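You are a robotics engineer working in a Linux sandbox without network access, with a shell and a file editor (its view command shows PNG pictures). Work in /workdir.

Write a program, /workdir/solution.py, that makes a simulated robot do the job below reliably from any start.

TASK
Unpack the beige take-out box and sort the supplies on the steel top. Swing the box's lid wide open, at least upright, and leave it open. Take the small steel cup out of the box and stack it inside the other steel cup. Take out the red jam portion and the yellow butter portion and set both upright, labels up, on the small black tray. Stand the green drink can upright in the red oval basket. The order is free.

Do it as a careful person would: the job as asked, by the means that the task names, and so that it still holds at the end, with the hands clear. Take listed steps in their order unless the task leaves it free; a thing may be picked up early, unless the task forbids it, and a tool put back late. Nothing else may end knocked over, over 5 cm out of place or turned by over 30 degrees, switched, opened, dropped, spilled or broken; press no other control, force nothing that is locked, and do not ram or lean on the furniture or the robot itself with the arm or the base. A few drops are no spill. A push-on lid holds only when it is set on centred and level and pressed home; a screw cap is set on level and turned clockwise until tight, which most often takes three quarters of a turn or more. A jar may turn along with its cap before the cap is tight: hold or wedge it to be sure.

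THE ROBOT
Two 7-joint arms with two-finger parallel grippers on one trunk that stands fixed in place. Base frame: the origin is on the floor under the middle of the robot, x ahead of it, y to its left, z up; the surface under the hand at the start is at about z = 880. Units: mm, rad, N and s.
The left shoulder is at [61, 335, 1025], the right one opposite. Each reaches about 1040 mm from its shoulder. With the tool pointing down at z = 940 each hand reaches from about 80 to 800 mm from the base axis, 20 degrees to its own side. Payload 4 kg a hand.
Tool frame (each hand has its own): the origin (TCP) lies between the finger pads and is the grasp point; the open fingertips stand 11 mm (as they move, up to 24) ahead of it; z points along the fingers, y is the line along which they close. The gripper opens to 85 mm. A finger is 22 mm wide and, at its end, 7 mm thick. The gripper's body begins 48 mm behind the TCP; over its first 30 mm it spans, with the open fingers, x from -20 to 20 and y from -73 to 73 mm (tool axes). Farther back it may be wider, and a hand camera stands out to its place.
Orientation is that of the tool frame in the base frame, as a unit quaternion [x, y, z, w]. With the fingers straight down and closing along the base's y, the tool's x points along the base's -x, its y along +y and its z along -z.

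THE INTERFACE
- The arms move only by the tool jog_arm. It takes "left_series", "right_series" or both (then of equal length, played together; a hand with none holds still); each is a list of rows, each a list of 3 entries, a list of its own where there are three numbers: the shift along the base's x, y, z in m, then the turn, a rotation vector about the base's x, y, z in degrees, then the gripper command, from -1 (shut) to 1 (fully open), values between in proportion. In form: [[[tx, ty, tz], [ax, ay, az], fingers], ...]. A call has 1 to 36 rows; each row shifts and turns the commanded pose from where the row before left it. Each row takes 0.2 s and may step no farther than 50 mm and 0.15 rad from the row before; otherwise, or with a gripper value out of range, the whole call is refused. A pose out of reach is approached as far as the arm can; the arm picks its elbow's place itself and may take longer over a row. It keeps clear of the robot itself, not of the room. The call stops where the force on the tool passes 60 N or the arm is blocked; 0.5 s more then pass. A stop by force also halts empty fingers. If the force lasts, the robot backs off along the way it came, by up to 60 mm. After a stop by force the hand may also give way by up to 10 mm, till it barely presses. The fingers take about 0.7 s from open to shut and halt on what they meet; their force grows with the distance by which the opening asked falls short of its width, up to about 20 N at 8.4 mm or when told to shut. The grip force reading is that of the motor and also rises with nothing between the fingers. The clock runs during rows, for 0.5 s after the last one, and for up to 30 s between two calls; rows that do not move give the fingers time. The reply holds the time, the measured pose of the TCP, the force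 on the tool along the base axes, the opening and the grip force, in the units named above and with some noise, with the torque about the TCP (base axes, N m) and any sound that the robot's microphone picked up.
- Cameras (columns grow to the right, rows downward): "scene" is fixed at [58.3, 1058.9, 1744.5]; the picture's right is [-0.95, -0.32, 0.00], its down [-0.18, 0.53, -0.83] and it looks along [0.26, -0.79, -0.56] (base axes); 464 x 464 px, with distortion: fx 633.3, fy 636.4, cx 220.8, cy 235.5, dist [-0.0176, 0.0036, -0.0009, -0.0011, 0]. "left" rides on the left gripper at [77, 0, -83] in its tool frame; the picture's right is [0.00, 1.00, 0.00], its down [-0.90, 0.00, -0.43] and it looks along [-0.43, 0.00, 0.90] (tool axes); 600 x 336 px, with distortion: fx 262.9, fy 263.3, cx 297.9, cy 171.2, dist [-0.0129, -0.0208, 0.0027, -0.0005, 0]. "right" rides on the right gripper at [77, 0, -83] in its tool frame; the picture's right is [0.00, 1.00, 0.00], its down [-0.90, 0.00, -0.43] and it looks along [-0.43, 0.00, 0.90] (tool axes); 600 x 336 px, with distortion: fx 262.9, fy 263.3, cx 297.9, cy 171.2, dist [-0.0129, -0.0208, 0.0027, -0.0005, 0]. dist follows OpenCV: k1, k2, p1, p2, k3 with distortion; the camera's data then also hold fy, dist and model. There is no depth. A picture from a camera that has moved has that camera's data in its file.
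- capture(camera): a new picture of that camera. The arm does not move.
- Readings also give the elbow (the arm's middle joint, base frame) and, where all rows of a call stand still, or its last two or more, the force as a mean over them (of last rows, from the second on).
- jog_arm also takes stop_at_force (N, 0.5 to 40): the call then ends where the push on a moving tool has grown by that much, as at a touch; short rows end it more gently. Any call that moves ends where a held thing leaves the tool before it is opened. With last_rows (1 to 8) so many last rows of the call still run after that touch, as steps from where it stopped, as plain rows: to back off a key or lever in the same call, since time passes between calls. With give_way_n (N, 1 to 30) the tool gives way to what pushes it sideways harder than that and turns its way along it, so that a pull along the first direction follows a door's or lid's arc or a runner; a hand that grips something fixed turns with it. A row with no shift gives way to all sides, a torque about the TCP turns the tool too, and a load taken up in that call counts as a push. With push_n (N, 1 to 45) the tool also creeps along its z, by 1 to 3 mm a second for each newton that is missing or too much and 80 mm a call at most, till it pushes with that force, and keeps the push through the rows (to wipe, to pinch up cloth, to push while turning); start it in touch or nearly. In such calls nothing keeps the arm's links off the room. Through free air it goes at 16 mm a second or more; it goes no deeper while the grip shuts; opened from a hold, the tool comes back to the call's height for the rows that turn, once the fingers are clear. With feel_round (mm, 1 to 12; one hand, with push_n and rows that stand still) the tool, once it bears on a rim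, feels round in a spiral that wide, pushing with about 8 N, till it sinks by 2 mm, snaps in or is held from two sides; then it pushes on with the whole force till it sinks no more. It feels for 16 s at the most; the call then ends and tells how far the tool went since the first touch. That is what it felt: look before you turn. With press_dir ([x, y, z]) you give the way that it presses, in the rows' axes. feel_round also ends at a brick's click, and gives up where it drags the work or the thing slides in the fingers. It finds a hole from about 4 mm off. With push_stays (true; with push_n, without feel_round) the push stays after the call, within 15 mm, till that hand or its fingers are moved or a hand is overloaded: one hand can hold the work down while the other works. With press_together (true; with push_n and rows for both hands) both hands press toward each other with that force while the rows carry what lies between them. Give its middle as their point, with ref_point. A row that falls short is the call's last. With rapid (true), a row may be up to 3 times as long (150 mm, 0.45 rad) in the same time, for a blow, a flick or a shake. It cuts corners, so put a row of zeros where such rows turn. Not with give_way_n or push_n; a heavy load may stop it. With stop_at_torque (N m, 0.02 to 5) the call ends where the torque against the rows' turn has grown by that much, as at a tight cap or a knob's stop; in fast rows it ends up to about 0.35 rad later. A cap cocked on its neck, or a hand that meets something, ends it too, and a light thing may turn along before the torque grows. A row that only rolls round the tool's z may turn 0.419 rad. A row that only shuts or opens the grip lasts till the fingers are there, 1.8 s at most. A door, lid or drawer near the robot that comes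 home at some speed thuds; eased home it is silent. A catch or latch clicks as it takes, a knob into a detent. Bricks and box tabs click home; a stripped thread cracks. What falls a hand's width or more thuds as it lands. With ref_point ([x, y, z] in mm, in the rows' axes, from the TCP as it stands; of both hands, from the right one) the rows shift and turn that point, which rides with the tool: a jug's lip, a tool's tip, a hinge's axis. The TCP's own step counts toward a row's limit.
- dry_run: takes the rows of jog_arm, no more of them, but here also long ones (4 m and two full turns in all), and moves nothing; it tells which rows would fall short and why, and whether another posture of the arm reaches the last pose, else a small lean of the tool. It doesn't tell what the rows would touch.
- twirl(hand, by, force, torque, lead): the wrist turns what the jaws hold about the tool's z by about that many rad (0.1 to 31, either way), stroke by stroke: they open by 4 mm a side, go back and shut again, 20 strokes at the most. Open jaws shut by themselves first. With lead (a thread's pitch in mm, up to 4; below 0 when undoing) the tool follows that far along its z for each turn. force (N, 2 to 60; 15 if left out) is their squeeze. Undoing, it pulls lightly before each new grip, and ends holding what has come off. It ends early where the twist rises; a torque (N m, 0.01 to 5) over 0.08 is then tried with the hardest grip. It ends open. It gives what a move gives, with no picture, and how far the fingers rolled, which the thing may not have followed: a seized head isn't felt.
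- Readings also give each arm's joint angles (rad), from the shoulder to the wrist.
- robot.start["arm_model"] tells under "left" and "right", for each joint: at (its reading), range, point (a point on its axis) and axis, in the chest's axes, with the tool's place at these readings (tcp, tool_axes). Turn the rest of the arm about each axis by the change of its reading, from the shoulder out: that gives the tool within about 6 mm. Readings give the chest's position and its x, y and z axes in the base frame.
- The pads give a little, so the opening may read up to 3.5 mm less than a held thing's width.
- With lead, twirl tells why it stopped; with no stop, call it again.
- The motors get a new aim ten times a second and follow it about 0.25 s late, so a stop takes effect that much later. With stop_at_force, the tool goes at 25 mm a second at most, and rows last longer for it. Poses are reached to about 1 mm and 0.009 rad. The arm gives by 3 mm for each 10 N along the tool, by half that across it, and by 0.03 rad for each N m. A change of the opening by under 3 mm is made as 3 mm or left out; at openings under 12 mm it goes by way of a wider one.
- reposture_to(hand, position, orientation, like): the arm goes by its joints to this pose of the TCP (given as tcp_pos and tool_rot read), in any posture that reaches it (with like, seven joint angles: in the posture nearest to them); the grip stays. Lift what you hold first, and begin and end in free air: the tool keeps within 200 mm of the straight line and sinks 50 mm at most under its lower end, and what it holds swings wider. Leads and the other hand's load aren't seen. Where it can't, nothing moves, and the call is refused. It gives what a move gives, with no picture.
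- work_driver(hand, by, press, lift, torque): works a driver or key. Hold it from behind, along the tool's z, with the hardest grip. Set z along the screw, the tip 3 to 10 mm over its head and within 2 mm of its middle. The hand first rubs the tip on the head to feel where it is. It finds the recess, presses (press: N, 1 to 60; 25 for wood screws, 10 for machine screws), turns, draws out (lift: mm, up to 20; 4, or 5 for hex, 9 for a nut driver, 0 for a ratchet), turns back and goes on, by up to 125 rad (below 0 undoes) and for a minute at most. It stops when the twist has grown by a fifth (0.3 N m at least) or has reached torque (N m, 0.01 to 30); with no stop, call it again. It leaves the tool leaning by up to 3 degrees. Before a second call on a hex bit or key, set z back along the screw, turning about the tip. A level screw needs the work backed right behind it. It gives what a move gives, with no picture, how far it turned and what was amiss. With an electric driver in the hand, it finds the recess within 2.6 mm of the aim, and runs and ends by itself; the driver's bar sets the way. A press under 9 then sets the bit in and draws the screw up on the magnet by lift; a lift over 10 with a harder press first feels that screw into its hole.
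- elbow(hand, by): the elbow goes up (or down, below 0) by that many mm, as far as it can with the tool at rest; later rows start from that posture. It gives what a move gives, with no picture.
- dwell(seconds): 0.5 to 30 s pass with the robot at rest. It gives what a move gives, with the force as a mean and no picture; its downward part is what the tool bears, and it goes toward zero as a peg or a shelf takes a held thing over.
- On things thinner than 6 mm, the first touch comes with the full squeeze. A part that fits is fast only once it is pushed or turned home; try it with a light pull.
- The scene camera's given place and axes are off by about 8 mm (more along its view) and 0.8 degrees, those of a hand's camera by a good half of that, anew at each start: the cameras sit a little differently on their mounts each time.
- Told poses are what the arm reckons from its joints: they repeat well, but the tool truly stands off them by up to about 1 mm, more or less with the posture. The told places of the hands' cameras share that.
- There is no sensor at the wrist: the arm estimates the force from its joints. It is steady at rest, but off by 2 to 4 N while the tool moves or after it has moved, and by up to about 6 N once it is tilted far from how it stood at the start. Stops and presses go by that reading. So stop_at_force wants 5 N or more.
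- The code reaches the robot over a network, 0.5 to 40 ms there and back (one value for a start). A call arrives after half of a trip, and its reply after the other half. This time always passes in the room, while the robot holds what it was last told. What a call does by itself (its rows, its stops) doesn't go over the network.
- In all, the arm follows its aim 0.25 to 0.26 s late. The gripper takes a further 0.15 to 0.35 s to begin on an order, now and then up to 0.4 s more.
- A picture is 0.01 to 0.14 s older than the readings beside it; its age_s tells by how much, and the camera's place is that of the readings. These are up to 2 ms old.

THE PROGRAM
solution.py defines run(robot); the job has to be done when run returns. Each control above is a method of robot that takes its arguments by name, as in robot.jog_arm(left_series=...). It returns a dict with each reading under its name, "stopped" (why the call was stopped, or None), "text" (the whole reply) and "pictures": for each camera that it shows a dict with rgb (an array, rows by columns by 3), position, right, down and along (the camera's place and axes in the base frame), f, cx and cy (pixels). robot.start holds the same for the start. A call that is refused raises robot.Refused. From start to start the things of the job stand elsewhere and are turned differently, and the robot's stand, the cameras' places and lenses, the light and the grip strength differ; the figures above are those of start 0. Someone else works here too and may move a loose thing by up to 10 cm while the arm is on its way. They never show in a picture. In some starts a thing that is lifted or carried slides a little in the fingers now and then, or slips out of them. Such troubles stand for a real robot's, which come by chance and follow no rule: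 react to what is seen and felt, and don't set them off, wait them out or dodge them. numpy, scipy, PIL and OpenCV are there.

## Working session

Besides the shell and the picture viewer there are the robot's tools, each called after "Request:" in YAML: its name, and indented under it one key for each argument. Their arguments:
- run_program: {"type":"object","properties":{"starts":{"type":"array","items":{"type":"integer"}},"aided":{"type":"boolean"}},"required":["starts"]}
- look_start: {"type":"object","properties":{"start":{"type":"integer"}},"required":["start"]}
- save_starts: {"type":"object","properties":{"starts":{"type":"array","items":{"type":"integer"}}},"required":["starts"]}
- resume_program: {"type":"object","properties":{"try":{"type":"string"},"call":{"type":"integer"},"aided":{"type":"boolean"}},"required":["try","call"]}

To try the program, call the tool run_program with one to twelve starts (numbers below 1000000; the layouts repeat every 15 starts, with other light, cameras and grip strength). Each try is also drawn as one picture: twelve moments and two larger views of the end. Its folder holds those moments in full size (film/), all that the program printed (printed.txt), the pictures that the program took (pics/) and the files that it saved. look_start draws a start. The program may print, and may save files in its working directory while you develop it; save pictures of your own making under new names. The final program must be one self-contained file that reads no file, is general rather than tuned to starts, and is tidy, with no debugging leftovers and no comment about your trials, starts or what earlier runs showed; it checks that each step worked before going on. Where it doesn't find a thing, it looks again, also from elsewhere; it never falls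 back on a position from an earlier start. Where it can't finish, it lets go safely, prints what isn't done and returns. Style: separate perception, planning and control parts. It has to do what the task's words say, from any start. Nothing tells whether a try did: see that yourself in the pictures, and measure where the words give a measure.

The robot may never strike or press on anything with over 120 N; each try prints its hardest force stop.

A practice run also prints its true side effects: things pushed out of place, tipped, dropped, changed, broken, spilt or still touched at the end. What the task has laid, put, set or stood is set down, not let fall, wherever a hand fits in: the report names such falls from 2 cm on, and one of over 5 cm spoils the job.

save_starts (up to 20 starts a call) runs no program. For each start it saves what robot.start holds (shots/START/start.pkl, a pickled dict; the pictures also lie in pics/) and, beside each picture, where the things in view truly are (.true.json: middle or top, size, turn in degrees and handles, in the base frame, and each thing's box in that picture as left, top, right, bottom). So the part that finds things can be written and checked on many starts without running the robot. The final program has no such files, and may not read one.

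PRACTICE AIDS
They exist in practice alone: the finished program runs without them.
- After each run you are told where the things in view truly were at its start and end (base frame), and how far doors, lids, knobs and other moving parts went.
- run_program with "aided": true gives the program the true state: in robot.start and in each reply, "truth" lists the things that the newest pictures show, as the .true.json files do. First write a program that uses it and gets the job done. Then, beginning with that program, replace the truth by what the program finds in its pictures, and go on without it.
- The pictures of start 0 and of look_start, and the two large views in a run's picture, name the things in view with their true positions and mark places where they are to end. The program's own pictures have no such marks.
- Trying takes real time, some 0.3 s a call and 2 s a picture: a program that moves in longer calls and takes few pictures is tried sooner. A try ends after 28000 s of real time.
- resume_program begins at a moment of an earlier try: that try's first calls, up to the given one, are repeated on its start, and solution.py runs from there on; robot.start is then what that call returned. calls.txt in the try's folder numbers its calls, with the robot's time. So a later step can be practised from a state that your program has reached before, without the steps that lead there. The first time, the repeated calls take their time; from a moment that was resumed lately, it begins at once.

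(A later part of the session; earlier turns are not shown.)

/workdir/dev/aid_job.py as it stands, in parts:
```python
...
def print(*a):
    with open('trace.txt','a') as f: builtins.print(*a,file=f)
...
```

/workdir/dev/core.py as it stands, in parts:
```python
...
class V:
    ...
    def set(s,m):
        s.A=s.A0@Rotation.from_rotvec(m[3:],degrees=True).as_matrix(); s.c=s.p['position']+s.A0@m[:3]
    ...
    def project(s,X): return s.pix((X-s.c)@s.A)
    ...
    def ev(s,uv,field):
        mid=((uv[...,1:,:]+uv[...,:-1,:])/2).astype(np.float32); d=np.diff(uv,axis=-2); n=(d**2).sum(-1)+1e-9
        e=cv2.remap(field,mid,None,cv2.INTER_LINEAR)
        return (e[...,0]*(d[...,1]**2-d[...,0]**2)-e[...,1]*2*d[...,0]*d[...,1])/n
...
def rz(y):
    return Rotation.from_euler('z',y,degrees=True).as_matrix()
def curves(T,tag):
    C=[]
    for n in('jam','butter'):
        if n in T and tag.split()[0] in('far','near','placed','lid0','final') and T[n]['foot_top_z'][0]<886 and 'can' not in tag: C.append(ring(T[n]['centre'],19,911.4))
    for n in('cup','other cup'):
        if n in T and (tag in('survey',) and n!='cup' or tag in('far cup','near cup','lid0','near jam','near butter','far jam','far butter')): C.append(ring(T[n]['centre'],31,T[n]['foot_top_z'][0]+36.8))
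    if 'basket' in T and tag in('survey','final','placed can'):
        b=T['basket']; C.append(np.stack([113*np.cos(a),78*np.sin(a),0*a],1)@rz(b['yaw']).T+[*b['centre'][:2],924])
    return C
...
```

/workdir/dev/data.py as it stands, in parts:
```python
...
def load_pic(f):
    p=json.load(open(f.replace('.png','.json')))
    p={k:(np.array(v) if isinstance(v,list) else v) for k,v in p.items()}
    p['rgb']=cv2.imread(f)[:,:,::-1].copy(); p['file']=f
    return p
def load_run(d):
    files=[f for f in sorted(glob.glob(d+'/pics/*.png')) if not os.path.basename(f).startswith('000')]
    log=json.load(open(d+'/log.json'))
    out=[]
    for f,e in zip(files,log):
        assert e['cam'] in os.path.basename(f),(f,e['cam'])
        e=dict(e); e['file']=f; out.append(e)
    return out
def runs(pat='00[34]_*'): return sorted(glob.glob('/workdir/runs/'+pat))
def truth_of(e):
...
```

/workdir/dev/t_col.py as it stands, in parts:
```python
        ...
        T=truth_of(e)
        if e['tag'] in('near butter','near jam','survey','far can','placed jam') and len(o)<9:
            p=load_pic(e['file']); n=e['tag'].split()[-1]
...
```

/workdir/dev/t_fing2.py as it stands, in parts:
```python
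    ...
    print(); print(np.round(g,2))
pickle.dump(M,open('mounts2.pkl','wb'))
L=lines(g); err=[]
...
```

View /tmp/m.png

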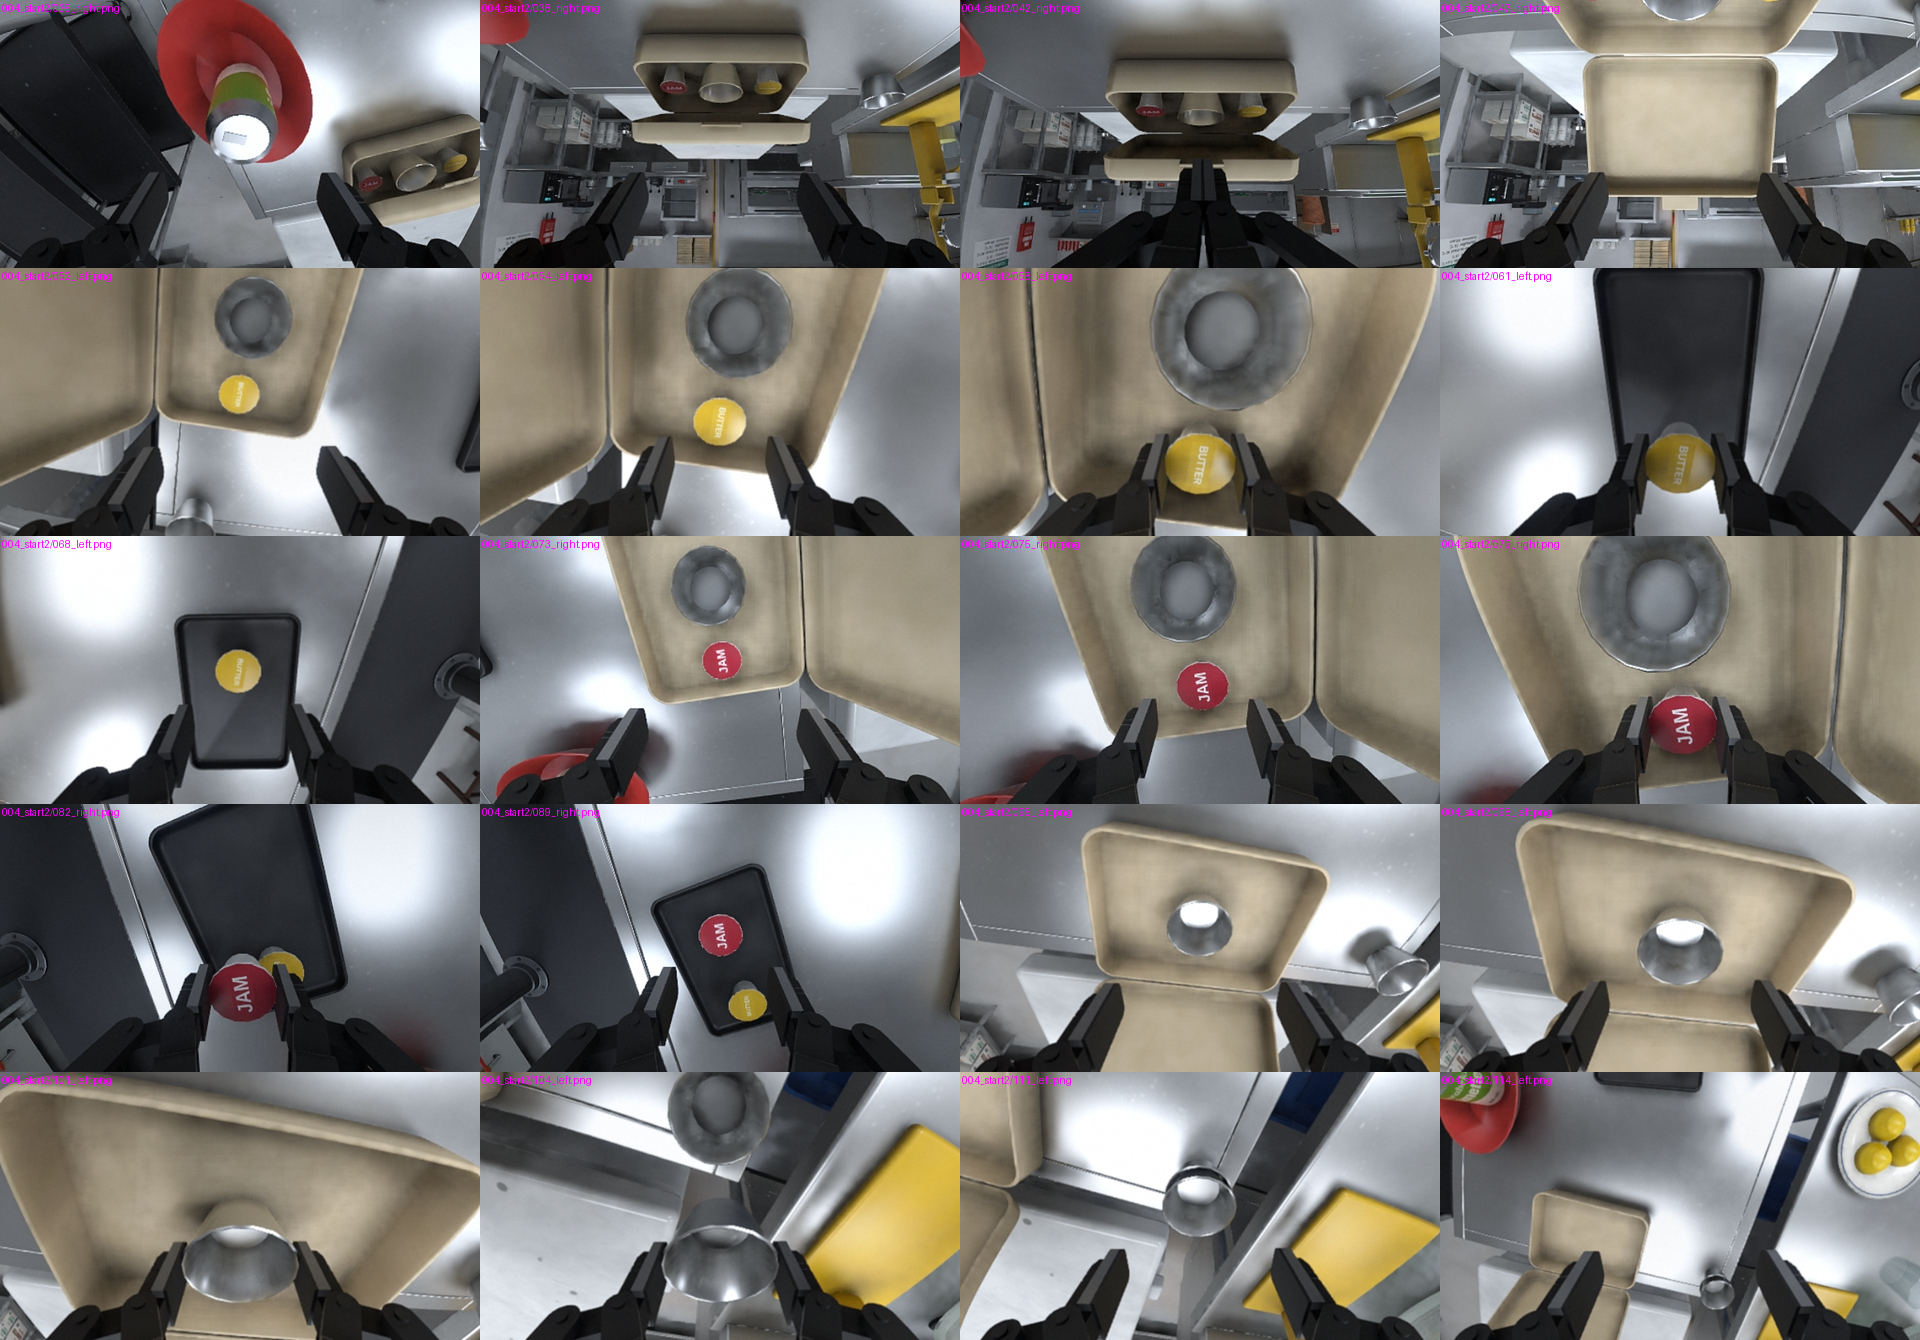

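```bash
cd /workdir/dev && cat > t_prof.py <<'E'
from core import *
import sys
M=pickle.load(open('mounts2.pkl','rb'))
items=[]
for d in runs():
    for e in load_run(d):
        if e['cam']=='scene': continue
        v=V(load_pic(e['file'])); v.set(M[d,e['cam']]); del v.wide; v.p=dict(v.p,rgb=None); v.edges=v.edges.astype(np.float16)
        items.append((v,truth_of(e),e['tag']))
def rrect(hx,hy,c,n=12):
    P=[]
    for k,(sx,sy) in enumerate([(1,1),(-1,1),(-1,-1),(1,-1)]):
        an=np.radians(np.linspace(90*k,90*k+90,4)); arc=np.c_[sx*(hx-c)+c*np.cos(an),sy*(hy-c)+c*np.sin(an)]
        if P: P+=list(np.linspace(P[-1],arc[0],n+1)[1:-1])
        P+=list(arc)
    P+=list(np.linspace(P[-1],P[0],n+1)[1:])
    return np.array(P)
def scan(sel,outline,offs,zs):
    acc=np.zeros((len(zs),len(offs))); cnt=0
    O=np.array([outline(o) for o in offs])
    L=np.concatenate([np.broadcast_to(O[None],(len(zs),)+O.shape),np.broadcast_to(zs[:,None,None,None],(len(zs),)+O.shape[:2]+(1,))],-1).reshape(-1,O.shape[1],3)
    for v,T,tag in items:
        fr=sel(T,tag)
        if fr is None: continue
        o,R=fr
        uv=v.project(L@R.T+o)
        acc+=v.ev(uv,v.edges.astype(np.float32)).mean(1).reshape(acc.shape); cnt+=1
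    return acc/max(cnt,1),cnt
def show(name,acc,cnt,offs,zs):
    from scipy import ndimage
    mx=(ndimage.maximum_filter(acc,size=(9,5))==acc)&(acc>0.03)
    pk=sorted([(round(acc[i,j],2),round(offs[j],1),round(zs[i],1)) for i,j in zip(*np.nonzero(mx))],reverse=True)[:9]
    print(name,cnt,[tuple(float(x) for x in p) for p in pk])
    im=cv2.applyColorMap((np.clip(acc[::-1]/acc.max(),0,1)**.7*255).astype(np.uint8),cv2.COLORMAP_INFERNO)
    im=cv2.resize(im,(300,400),interpolation=cv2.INTER_NEAREST); cv2.putText(im,f'{name} r{offs[0]}..{offs[-1]:.0f} z{zs[0]}..{zs[-1]:.0f}',(2,14),0,.45,(255,255,255)); return im
circ=lambda r:np.c_[r*np.cos(a),r*np.sin(a)]
def rs(n,tags):
    def sel(T,tag):
        if n in T and any(tag.startswith(t) for t in tags): return np.array([*T[n]['centre'][:2],T[n]['foot_top_z'][0]]),rz(T[n]['yaw'])
    return sel
ims=[]
for name,sel,ol,offs,zs in [
 ('can',rs('can',['far can','near can','placed can','held can']),circ,np.arange(15,38,.25),np.arange(-4,128,.5)),
 ('cup',rs('cup',['far cup','near cup','held cup','near jam','near butter','far jam','far butter']),circ,np.arange(10,36,.25),np.arange(-4,44,.5)),
 ('other',rs('other cup',['survey','lid0','lid1','carried cup','far cup']),circ,np.arange(10,36,.25),np.arange(-4,44,.5)),
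 ('jam',rs('jam',['far jam','near jam','held jam','placed jam','lid0','lid1']),circ,np.arange(8,24,.25),np.arange(-4,34,.5)),
 ('butter',rs('butter',['far butter','near butter','held butter','placed butter','lid0','lid1']),circ,np.arange(8,24,.25),np.arange(-4,34,.5)),
 ('tray',rs('tray',['carried jam','carried butter','placed jam','placed butter','survey']),lambda o:rrect(85+o,55+o,max(10+o,1)),np.arange(-16,5,.25),np.arange(-4,22,.5)),
 ('basket',rs('basket',['carried can','placed can','survey']),lambda o:np.c_[(113+o)*np.cos(a),(78+o)*np.sin(a)],np.arange(-50,6,.5),np.arange(-4,52,.5))]:
    acc,cnt=scan(sel,ol,offs,zs); ims.append(show(name,acc,cnt,offs,zs))
def boxframe(T):
    t=T['lid']; ax=t['axis']; R=rz(np.degrees(np.arctan2(-ax[0],ax[1]))); return np.array(t['pivot'])-R@[75,0,40],R
def bsel(T,tag):
    if 'lid' in T and tag.split()[-1] in('jam','butter','cup','lid0','lid1') and tag.split()[0] not in('carried','placed'): return boxframe(T)
offs=np.arange(-22,6,.25); zs=np.arange(-4,48,.5)
acc,cnt=scan(bsel,lambda o:rrect(75+o,100+o,max(18+o,1)),offs,zs); ims.append(show('box',acc,cnt,offs,zs))
for nm,tags in(('lid open',('lid2','far cup','final','far jam','far butter')),('lid ajar',('survey','lid0','far can','placed can'))):
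    def lsel(T,tag):
        if 'lid' in T and tag in tags:
            o,R=boxframe(T); c,s=np.cos(np.radians(T['lid']['now'])),np.sin(np.radians(T['lid']['now']))
            A=R@np.array([[-c,0,s],[0,1,0],[s,0,c]]).T
            return np.array(T['lid']['pivot'])+A@[75,0,0],A
    offs=np.arange(-22,6,.25); zs=np.arange(-8,36,.5)
    acc,cnt=scan(lsel,lambda o:rrect(75+o,100+o,max(18+o,1)),offs,zs); ims.append(show(nm,acc,cnt,offs,zs))
cv2.imwrite('/tmp/m.png',np.vstack([np.hstack(ims[:5]),np.hstack(ims[5:10])]))
E
time python3 t_prof.py
```

```text
can 73 [(0.53, 24.2, 119.0), (0.35, 33.2, 107.0), (0.34, 26.8, 122.5), (0.27, 33.5, 9.0), (0.19, 33.5, 41.0), (0.14, 34.0, 94.0), (0.12, 33.8, 52.5), (0.1, 34.0, 81.0), (0.1, 33.8, 71.0)]
cup 106 [(0.41, 30.2, 37.0), (0.3, 20.0, 2.0), (0.06, 16.2, -0.5), (0.06, 14.8, 5.0), (0.05, 24.8, 8.5), (0.05, 24.0, 23.0), (0.04, 26.2, 0.0), (0.03, 18.5, 43.5), (0.03, 18.5, 34.5)]
other 116 [(0.38, 30.2, 36.5), (0.16, 20.8, -1.0), (0.04, 24.8, 11.5), (0.04, 19.8, 29.5), (0.04, 19.5, 41.0)]
jam 93 [(0.57, 18.8, 28.0), (0.11, 21.5, 10.5), (0.11, 20.0, 9.0), (0.11, 15.8, 14.5), (0.1, 14.8, 10.5), (0.1, 14.0, 7.0), (0.1, 12.0, 30.5), (0.08, 13.8, 25.0), (0.08, 12.2, 24.5)]
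butter 96 [(0.68, 19.0, 28.0), (0.12, 13.0, 30.5), (0.11, 21.5, 10.5), (0.1, 15.5, 14.5), (0.09, 13.5, 6.5), (0.07, 21.8, 1.5), (0.07, 11.0, -4.0), (0.06, 14.0, -4.0), (0.06, 11.0, 23.5)]
tray 125 [(0.5, 0.2, 12.5), (0.11, -5.8, 6.5)]
basket 97 [(0.62, -0.5, 43.0), (0.12, -29.0, 1.5), (0.04, -19.5, 12.5)]
box 180 [(0.26, -0.5, 40.0), (0.25, -2.2, 40.0), (0.05, 0.2, 5.5), (0.05, -2.2, 3.0), (0.05, -4.2, 7.0), (0.05, -7.0, 37.0), (0.05, -8.5, 36.0), (0.05, -11.2, 34.5), (0.05, -15.5, 32.5)]
lid open 89 [(0.22, 1.2, 3.5), (0.05, -0.8, 21.5), (0.04, -3.8, 32.0), (0.04, -8.5, 35.5), (0.04, -10.8, 29.5), (0.04, -13.2, 24.5), (0.03, 5.8, 29.0), (0.03, 4.5, 29.0), (0.03, -20.5, 0.5)]
lid ajar 113 [(0.24, -0.5, 22.0), (0.21, -0.5, 1.0), (0.08, -16.2, -3.5), (0.05, 0.8, -8.0), (0.03, -19.8, 3.0)]
real	1m3.442s
user	1m1.188s
sys	0m3.319s
```

View /tmp/m.png

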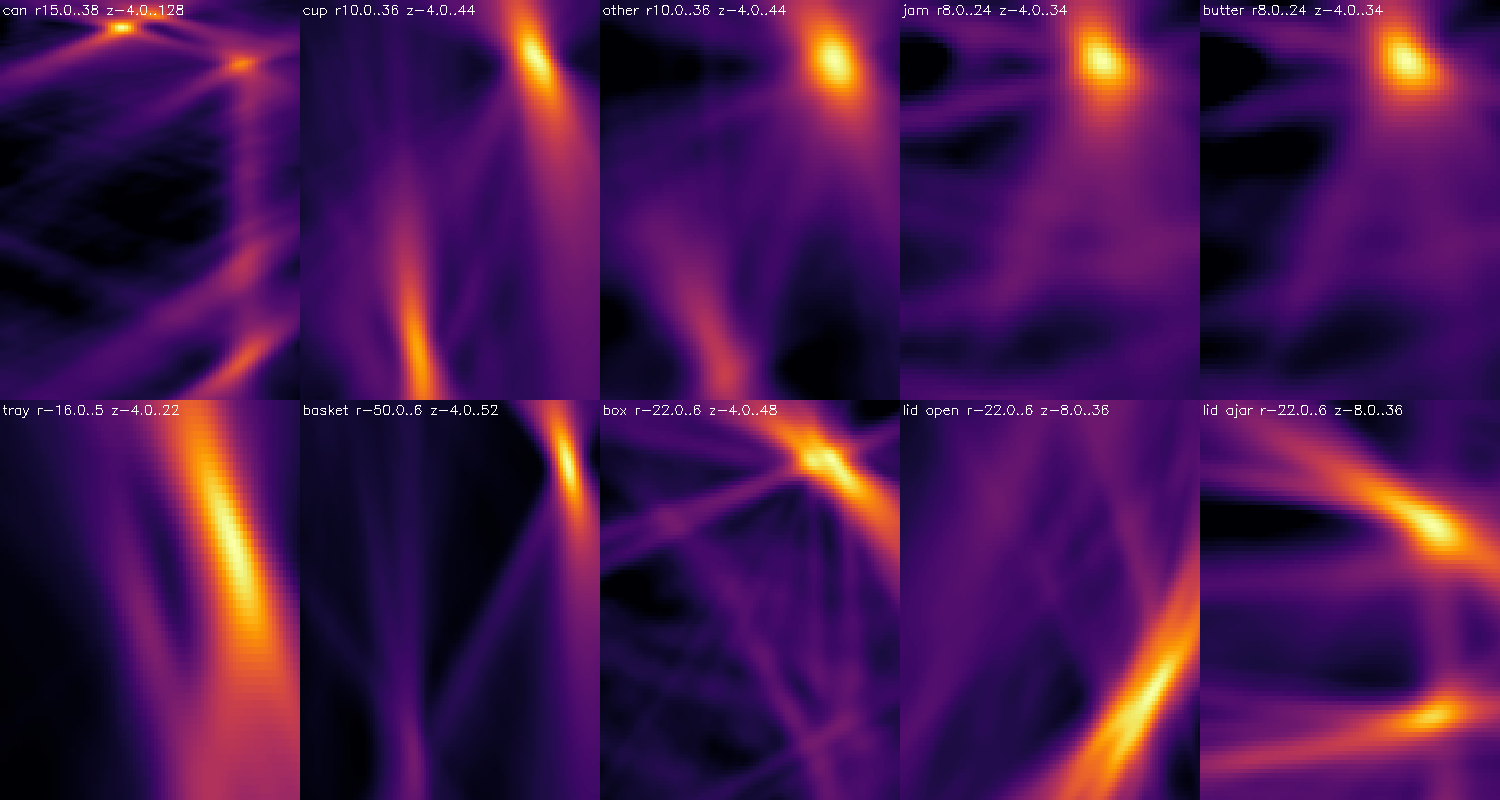

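```bash
cd /workdir/dev && python3 - <<'E'
src=open('t_prof.py').read().split("ims=[]")[0]
exec(src)
def boxframe(T):
    t=T['lid']; ax=t['axis']; R=rz(np.degrees(np.arctan2(-ax[0],ax[1]))); return np.array(t['pivot'])-R@[75,0,40],R
def bsel(T,tag):
    if 'lid' in T and tag.split()[-1] in('jam','butter','cup','lid0','lid1') and tag.split()[0] not in('carried','placed'): return boxframe(T)
offs=np.arange(4,32,1.); 
acc,cnt=scan(bsel,lambda c:rrect(74.5,99.5,c,2),offs,np.array([40.])); print('box corner',offs[acc.argmax()],np.round(acc,2))
acc,cnt=scan(rs('tray',['carried jam','carried butter','placed jam','placed butter','survey']),lambda c:rrect(85,55,c,2),offs,np.array([13.])); print('tray corner',offs[acc.argmax()],np.round(acc,2))
best=[]
for hx in np.arange(68,92,2.):
    offs=np.arange(42,60,1.)
    acc,cnt=scan(rs('basket',['carried can','placed can','survey']),lambda o:np.c_[hx*np.cos(a),o*np.sin(a)],offs,np.array([3.])); best.append((round(acc.max(),2),hx,offs[acc.argmax()]))
print(sorted(best)[::-1][:4])
# can colours
zs=np.arange(0,122,2.); G=[];rows=[]
for d in runs():
    for e in load_run(d):
        if e['tag'] in('survey','final','far can','placed can') and e['cam']!='scene':
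            T=truth_of(e)
            if 'can' not in T: continue
            p=load_pic(e['file']); v=V(p); v.set(M[d,e['cam']]); c=np.array([*T['can']['centre'][:2],T['can']['foot_top_z'][0]])
            dv=v.c-c; 
            if np.hypot(*dv[:2])<110: continue
            an=np.arctan2(dv[1],dv[0])+np.linspace(-1,1,41)
            X=np.stack(np.broadcast_arrays(33*np.cos(an),33*np.sin(an),zs[:,None]),-1)+c
            uv=v.project(X).astype(np.float32)
            if uv.min()<0 or uv[...,0].max()>599 or uv[...,1].max()>335: continue
            im=cv2.remap(p['rgb'],uv,None,cv2.INTER_LINEAR); rows.append(im[::-1,:,::-1]); h=cv2.cvtColor(im.astype(np.float32)/255,cv2.COLOR_RGB2HSV)
            G.append(((h[...,0]>65)&(h[...,0]<140)&(h[...,1]>.3)).mean(1))
print(len(G),dict(zip(zs.tolist(),np.round(np.mean(G,0),2).tolist())))
rows=rows[:45]+[rows[0]*0]*(45-len(rows[:45]))
cv2.imwrite('/tmp/m.png',cv2.resize(np.vstack([np.hstack(rows[i:i+15]) for i in(0,15,30)]),None,fx=2.5,fy=2.5))
E
```

```text
box corner 23.0 [[0.11 0.11 0.11 0.1  0.1  0.11 0.11 0.12 0.13 0.15 0.17 0.19 0.21 0.21
  0.21 0.21 0.22 0.23 0.25 0.25 0.25 0.24 0.22 0.21 0.21 0.21 0.21 0.21]]
tray corner 11.0 [[0.23 0.25 0.28 0.33 0.38 0.44 0.48 0.49 0.49 0.47 0.44 0.42 0.4  0.38
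  0.36 0.35 0.34 0.33 0.32 0.32 0.31 0.31 0.31 0.31 0.31 0.3  0.3  0.3 ]]
[(np.float64(0.22), np.float64(70.0), np.float64(50.0)), (np.float64(0.21), np.float64(72.0), np.float64(50.0)), (np.float64(0.2), np.float64(74.0), np.float64(49.0)), (np.float64(0.19), np.float64(68.0), np.float64(50.0))]
52 {0.0: 0.0, 2.0: 0.0, 4.0: 0.0, 6.0: 0.0, 8.0: 0.0, 10.0: 0.0, 12.0: 0.0, 14.0: 0.0, 16.0: 0.0, 18.0: 0.0, 20.0: 0.0, 22.0: 0.0, 24.0: 0.0, 26.0: 0.0, 28.0: 0.0, 30.0: 0.0, 32.0: 0.0, 34.0: 0.03, 36.0: 0.11, 38.0: 0.22, 40.0: 0.34, 42.0: 0.46, 44.0: 0.6, 46.0: 0.7, 48.0: 0.74, 50.0: 0.72, 52.0: 0.66, 54.0: 0.56, 56.0: 0.46, 58.0: 0.44, 60.0: 0.45, 62.0: 0.45, 64.0: 0.45, 66.0: 0.47, 68.0: 0.53, 70.0: 0.61, 72.0: 0.69, 74.0: 0.72, 76.0: 0.73, 78.0: 0.73, 80.0: 0.69, 82.0: 0.65, 84.0: 0.59, 86.0: 0.59, 88.0: 0.65, 90.0: 0.71, 92.0: 0.77, 94.0: 0.83, 96.0: 0.88, 98.0: 0.89, 100.0: 0.89, 102.0: 0.89, 104.0: 0.83, 106.0: 0.61, 108.0: 0.27, 110.0: 0.03, 112.0: 0.0, 114.0: 0.0, 116.0: 0.0, 118.0: 0.0, 120.0: 0.0}
```

View /tmp/m.png

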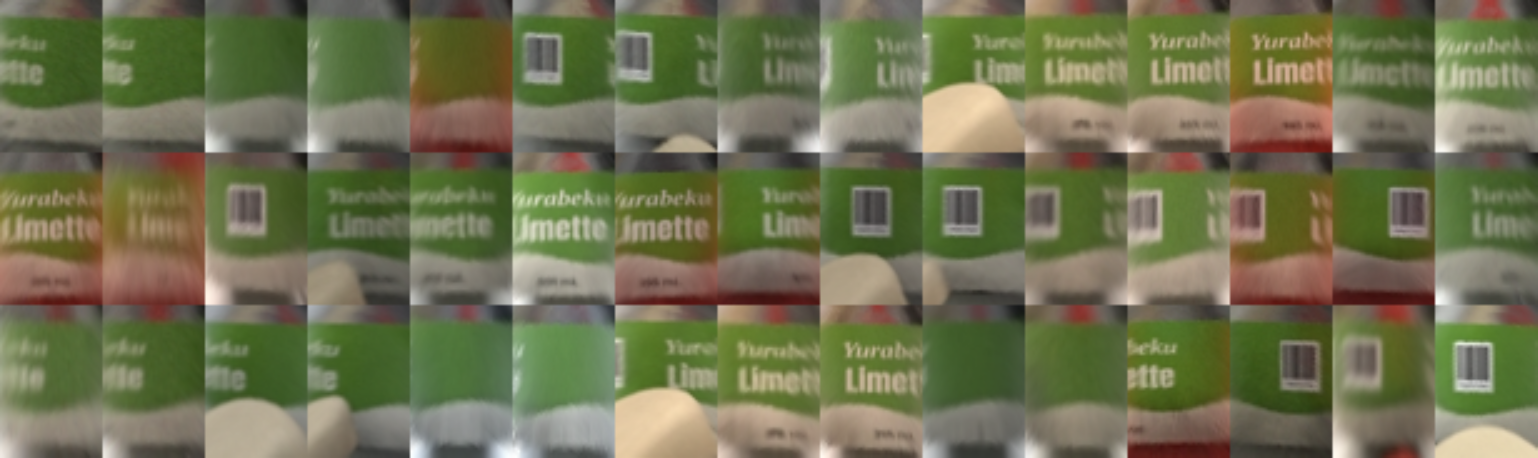

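```bash
cd /workdir/dev && python3 - <<'E'
import pickle
s=pickle.load(open('/workdir/shots/0/start.pkl','rb'))
print({k:(v if k!='rgb' else v.shape) for k,v in s['pictures']['left'].items()})
print([k for k in s])
import json
from data import *
for d in runs():
    L=load_run(d); prev={}
    for e in L:
        T=truth_of(e)
        if 'lid' in T:
            t=T['lid']; ax=t['axis']; yaw=np.degrees(np.arctan2(-ax[0],ax[1])); R=Rotation.from_euler('z',yaw,degrees=True).as_matrix(); o=np.array(t['pivot'])-R@[75,0,40]
            if e['tag'] in('lid0','lid2'): print(d[-8:],e['tag'],np.round(o[:2],1),round(yaw,1),t['now'],end=' | ')
        for n,t in T.items():
            if n=='lid': continue
            c=np.array(t['centre'])
            if n in prev and np.linalg.norm(c-prev[n][0])>15 and e['tag'].split()[0] in('far','near','lid0','lid1','held'):
                print('\n   MOVE',n,e['tag'],prev[n][0],'->',c,'yaw',prev[n][1],t['yaw'],'local',np.round((c-o)@R,1) if n!='can' else '')
            prev[n]=(c,t['yaw'])
    print()
E
cat /workdir/runs/004_start2/trace.txt | head -40 | cut -c1-220
```

```text
{'position': array([ 260.2,  166.9, 1261.4]), 'right': array([-4.0e-04,  1.0e+00,  1.2e-03]), 'down': array([ 9.027e-01, -1.000e-04,  4.303e-01]), 'along': array([ 0.4303,  0.0013, -0.9027]), 'f': 262.9, 'cx': 297.9, 'cy': 171.2, 'fy': 263.3, 'dist': array([-0.0129, -0.0208,  0.0027, -0.0005,  0.    ]), 'model': 'radial', 'age_s': 0.054, 'rgb': (336, 600, 3)}
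['stopped', 'text', 'time', 'left_tcp_pos', 'left_tool_rot', 'left_wrist_force', 'left_ft_torque', 'left_width', 'left_gripper_force', 'left_joint angles', 'left_elbow', 'right_tcp_pos', 'right_tool_rot', 'right_wrist_force', 'right_ft_torque', 'right_width', 'right_gripper_force', 'right_joint angles', 'right_elbow', 'chest position', 'chest axes', 'pictures', 'arm_model']
3_start0 lid0 [492.  50.] -0.0 24.7 | 3_start0 lid2 [492.  50.] -0.0 114.1 | 
_start10 lid0 [538.   0.] -0.0 24.7 | _start10 lid2 [538.   0.] -0.0 113.9 | 
3_start3 lid0 [725. -50.] -0.0 24.7 | 3_start3 lid2 [725. -50.] -0.0 114.4 | 
3_start6 lid0 [752.   0.] -0.0 24.7 | 3_start6 lid2 [752.   0.] -0.0 114.6 | 
4_start1 lid0 [562.  50.] -0.0 24.7 | 4_start1 lid2 [562.  50.] -0.0 115.4 | 
   MOVE jam near jam [562. -16. 898.] -> [609.   5. 898.] yaw 90.0 94.0 local [ 47. -45.  18.]

   MOVE cup held jam [562.  50. 902.] -> [542.  48. 902.] yaw 90.0 88.0 local [-0.1  0.7 22. ]

   MOVE jam held jam [609.   5. 898.] -> [587.   1. 898.] yaw 94.0 92.0 local [ 46.3 -44.9  18. ]

   MOVE box held jam [562.  50. 900.] -> [542.  48. 900.] yaw -90.0 -92.0 local [-0.1  0.7 20. ]

_start11 lid0 [730.  12.] -0.0 24.7 | _start11 lid2 [730.  12.] -0.0 114.3 | 
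_start12 lid0 [708.   0.] -0.0 24.7 | _start12 lid2 [708.   0.] -0.0 114.8 | 
_start13 lid0 [580.  71.] -0.0 24.7 | _start13 lid2 [580.  71.] -0.0 114.3 | 

   MOVE can near can [ 608. -209.  941.] -> [ 587. -160.  941.] yaw 176.0 171.0 local 

   MOVE can near can [ 587. -160.  941.] -> [ 572. -128.  941.] yaw 171.0 171.0 local 
_start14 lid0 [630.  84.] -0.0 24.7 | _start14 lid2 [630.  84.] -0.0 114.3 | 

   MOVE can near can [ 704. -176.  941.] -> [ 643. -184.  941.] yaw 147.0 146.0 local 
4_start2 lid0 [666.   0.] -0.0 24.7 | 4_start2 lid2 [666.   0.] -0.0 113.6 | 
4_start3 lid0 [725. -50.] -0.0 24.7 | 4_start3 lid2 [725. -50.] -0.0 114.0 | 
4_start4 lid0 [641.   0.] -0.0 24.7 | 4_start4 lid2 [641.   0.] -0.0 114.6 | 
4_start5 lid0 [708. -50.] -0.0 24.7 | 4_start5 lid2 [708. -50.] -0.0 114.6 | 
4_start7 lid0 [694.   0.] -0.0 24.7 | 4_start7 lid2 [694.   0.] -0.0 114.7 | 
   MOVE butter near butter [694.  66. 898.] -> [651.  72. 898.] yaw 90.0 85.0 local [-43.  72.  18.]

   MOVE cup held butter [694.   0. 902.] -> [715.   3. 902.] yaw 90.0 86.0 local [-0.1 -0.5 22. ]

   MOVE jam held butter [694. -66. 898.] -> [711. -63. 898.] yaw 90.0 86.0 local [ -0.1 -66.6  18. ]

   MOVE butter held butter [651.  72. 898.] -> [677.  78. 898.] yaw 85.0 81.0 local [-42.5  72.1  18. ]

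   MOVE box held butter [694.   0. 900.] -> [715.   3. 900.] yaw -90.0 -94.0 local [-0.1 -0.5 20. ]

   MOVE cup held butter [715.   4. 902.] -> [732.  -4. 902.] yaw 86.0 81.0 local [ 1.2 -0.1 22. ]

   MOVE butter held butter [676.  78. 898.] -> [701.  74. 898.] yaw 81.0 76.0 local [-41.2  72.4  18. ]

   MOVE box held butter [714.   4. 900.] -> [731.  -3. 900.] yaw -94.0 -99.0 local [ 0.   0.8 20. ]

4_start8 lid0 [610.   0.] -0.0 24.7 | 4_start8 lid2 [610.   0.] -0.0 114.5 | 

   MOVE can near can [ 692. -105.  941.] -> [ 636. -142.  941.] yaw 56.0 55.0 local 

   MOVE can near can [ 636. -142.  941.] -> [ 617. -155.  941.] yaw 55.0 56.0 local 
4_start9 lid0 [500.   0.] -0.0 24.7 | 4_start9 lid2 [500.   0.] -0.0 114.3 | 
  t 1.7 left 7 pos [542, 142, 1187, 8, -3] F [0.7, -0.2, 0.8] w 85.2 g 0.3 q [0.4, 0.6, 0.0, 0.5, -0.1, 2.1, 2.6]  
  t 3.0 left 3 pos [429, 120, 1180, 20, -15] F [-0.3, 1.3, 0.5] w 85.2 g 0.0 q [0.4, 0.4, 0.0, 0.9, -0.2, 2.0, 2.4]  
  t 4.9 left 6 pos [330, 310, 1180, 30, 0] F [-0.1, 1.3, 0.3] w 85.2 g 0.1 q [0.2, -0.1, 0.1, 1.5, 0.0, 1.7, 2.5]  
  t 7.8 right 6 pos [558, -166, 1178, -8, -4] F [-0.4, 2.0, 0.3] w 85.2 g 0.1 q [0.3, 0.7, -0.1, 0.5, 0.0, 2.0, 2.7]  
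  t 9.2 right 4 pos [430, -120, 1181, -20, -15] F [-0.9, 0.6, 1.0] w 85.2 g 0.0 q [0.3, 0.4, -0.1, 0.9, -0.2, 2.0, 2.3]  
  t 11.7 right 6 pos [331, -310, 1180, -30, 0] F [-0.2, 1.2, -0.3] w 85.2 g 0.0 q [0.1, -0.1, 0.0, 1.5, 0.0, 1.7, 2.5]  
can plans 161 [('right', [-20.0, 10.0], np.float64(-20.0), np.float64(-1.2)), ('right', [-140.0, -10.0], np.float64(-140.0), np.float64(-0.0)), ('right', [-10.0, 10.0], np.float64(-10.0), np.float64(0.4))]
  t 16.2 right 12 pos [684, -169, 1096, -20, 10] F [-0.1, 2.4, -0.9] w 85.2 g 0.0 q [0.3, 0.8, -0.0, 0.5, 0.1, 1.7, 2.5]  
  t 17.4 right 3 pos [692, -171, 1047, -20, 10] F [-2.2, 1.8, 1.2] w 85.2 g 0.3 q [0.3, 0.8, -0.0, 0.7, 0.1, 1.5, 2.5]  
   moved can [ 704. -176.  880.] -> [643.0, -184.0, 941.0] 146.0 0
  t 18.7 right 4 pos [632, -180, 1046, -20, 10] F [-0.6, 0.7, 0.8] w 85.2 g 0.1 q [0.3, 0.6, -0.0, 1.1, 0.1, 1.4, 2.5]  
   moved can [ 643. -184.  880.] -> [630.0, -186.0, 941.0] 146.0 0
  t 19.5 right 1 pos [618, -181, 1045, -20, 10] F [1.5, 2.0, -0.2] w 85.2 g 0.0 q [0.3, 0.6, -0.0, 1.1, 0.1, 1.3, 2.5]  
  t 23.0 right 15 pos [630, -186, 975, -20, 10] F [0.3, 2.1, 0.9] w 85.2 g 0.1 q [0.3, 0.6, -0.0, 1.2, 0.1, 1.1, 2.4]  
  t 24.9 right 1 pos [630, -186, 975, -20, 10] F [0.5, 1.3, 0.4] w 63.9 g 21.0 q [0.3, 0.6, -0.0, 1.2, 0.1, 1.1, 2.4]  
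  t 28.3 right 13 pos [443, -216, 1021, -20, 10] F [-0.8, 1.8, -2.6] w 63.9 g 20.9 q [0.3, 0.2, -0.1, 1.8, 0.2, 1.1, 2.3]  
   moved can [ 630. -186.  880.] -> [443.0, -216.0, 987.0] 146.0 0
  t 29.1 right 1 pos [444, -217, 1016, -20, 10] F [-0.4, 2.7, -2.3] w 63.9 g 21.0 q [0.3, 0.2, -0.1, 1.8, 0.2, 1.1, 2.3]  
  t 30.0 right 2 pos [442, -216, 996, -20, 10] F [-1.2, 1.5, -2.7] w 63.9 g 20.9 q [0.3, 0.2, -0.1, 1.8, 0.2, 1.0, 2.3]  
  t 32.9 right 11 pos [444, -216, 979, -20, 10] F [-1.8, 2.0, -0.9] w 63.9 g 20.9 q [0.4, 0.2, -0.0, 1.9, 0.1, 0.9, 2.3] STOP stopped in row 11 (right hand): the force on the tool changed by as much as was asked; the com
  t 34.2 right 1 pos [444, -216, 979, -20, 10] F [-1.9, 2.0, 1.7] w 85.2 g 0.0 q [0.4, 0.2, -0.0, 1.9, 0.1, 0.9, 2.3]  
  t 36.3 right 7 pos [427, -209, 1080, -20, 10] F [-0.1, 2.7, 0.4] w 85.2 g 0.1 q [0.4, 0.1, -0.1, 1.7, 0.1, 1.3, 2.3]  
   moved can [ 443. -216.  925.] -> [444.0, -216.0, 945.0] 146.0 0
  result {'name': 'drink can', 'centre': [444.0, -216.0, 945.0], 'size': [66.0, 66.0, 122.0], 'yaw': 146.0, 'tilt': 0, 'foot_top_z': [884.0, 1006.0]} goal [ 443. -216.  884.]
lid plans 33 [('right', [0.0, 50.0]), ('left', [0.0, 50.0]), ('left', [0.0, 45.0])]
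  t 38.9 right 9 pos [511, 0, 1057, 0, 50] F [-0.9, 3.5, 1.6] w 85.2 g 0.0 q [0.9, 0.3, -0.2, 1.8, 1.2, 0.8, 1.4]  
  t 40.5 right 1 pos [511, 0, 1057, 0, 50] F [-1.0, 3.5, 1.5] w 0.0 g 17.2 q [0.9, 0.3, -0.2, 1.8, 1.2, 0.8, 1.4]  
  t 41.6 right 3 pos [520, 0, 1016, 0, 50] F [-0.7, 3.1, -1.0] w 0.0 g 17.2 q [0.9, 0.4, -0.1, 1.9, 1.3, 0.8, 1.2]  
  t 49.3 right 36 pos [756, -1, 1018, 0, 50] F [-1.1, 2.8, 0.0] w 0.0 g 16.6 q [0.5, 0.7, -0.2, 1.3, 1.1, 0.7, 1.8]  
  t 51.5 right 8 pos [673, 0, 1055, 0, 50] F [-1.2, 2.0, 0.9] w 0.0 g 16.8 q [0.6, 0.5, -0.2, 1.5, 1.1, 0.7, 1.7]  
  t 53.2 right 1 pos [673, 0, 1055, 0, 50] F [-1.7, 1.6, 0.4] w 85.2 g 0.0 q [0.6, 0.5, -0.2, 1.5, 1.1, 0.7, 1.7]  
  lid Thing(name='box', foot=array([666.,   0., 880.]), yaw=np.float64(-0.0), axis=array([0., 0., 1.]), lid=113.6)
butter plans 118 [('left', [100.0, -5.0], np.float64(100.0), np.float64(10.7)), ('left', [90.0, -5.0], np.float64(90.0), np.float64(11.5)), ('left', [110.0, -5.0], np.float64(110.0), np.float64(12.2))]
  t 58.3 right 14 pos [330, -310, 1180, -30, 0] F [-1.3, 2.4, -0.5] w 85.2 g 0.2 q [-0.0, -0.1, -0.1, 1.5, -0.0, 1.7, 2.6]  
  t 61.7 left 13 pos [664, 75, 1012, 100, -5] F [-0.1, 1.4, -1.0] w 85.2 g 0.1 q [0.4, 0.9, 0.1, 0.6, -0.2, 1.6, 1.1]  
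  t 62.9 left 3 pos [665, 70, 962, 100, -5] F [1.0, 1.5, -0.1] w 54.3 g 0.0 q [0.4, 0.9, 0.2, 0.7, -0.2, 1.5, 1.1]  
  t 65.4 left 10 pos [666, 67, 917, 100, -5] F [1.0, 1.7, -0.1] w 54.3 g 0.0 q [0.4, 0.9, 0.2, 0.8, -0.2, 1.4, 1.1]  
  t 67.2 left 1 pos [666, 67, 917, 100, -5] F [0.6, 1.0, 0.1] w 37.2 g 20.8 q [0.4, 0.9, 0.2, 0.8, -0.2, 1.4, 1.1]  
  t 72.0 left 20 pos [330, 58, 959, 100, -5] F [0.4, 1.7, -0.6] w 37.2 g 20.7 q [0.9, 0.2, 0.1, 1.9, -0.1, 0.9, 0.7]  
   moved butter [667.  66. 884.] -> [330.0, 57.0, 940.0] 90.0 0
```

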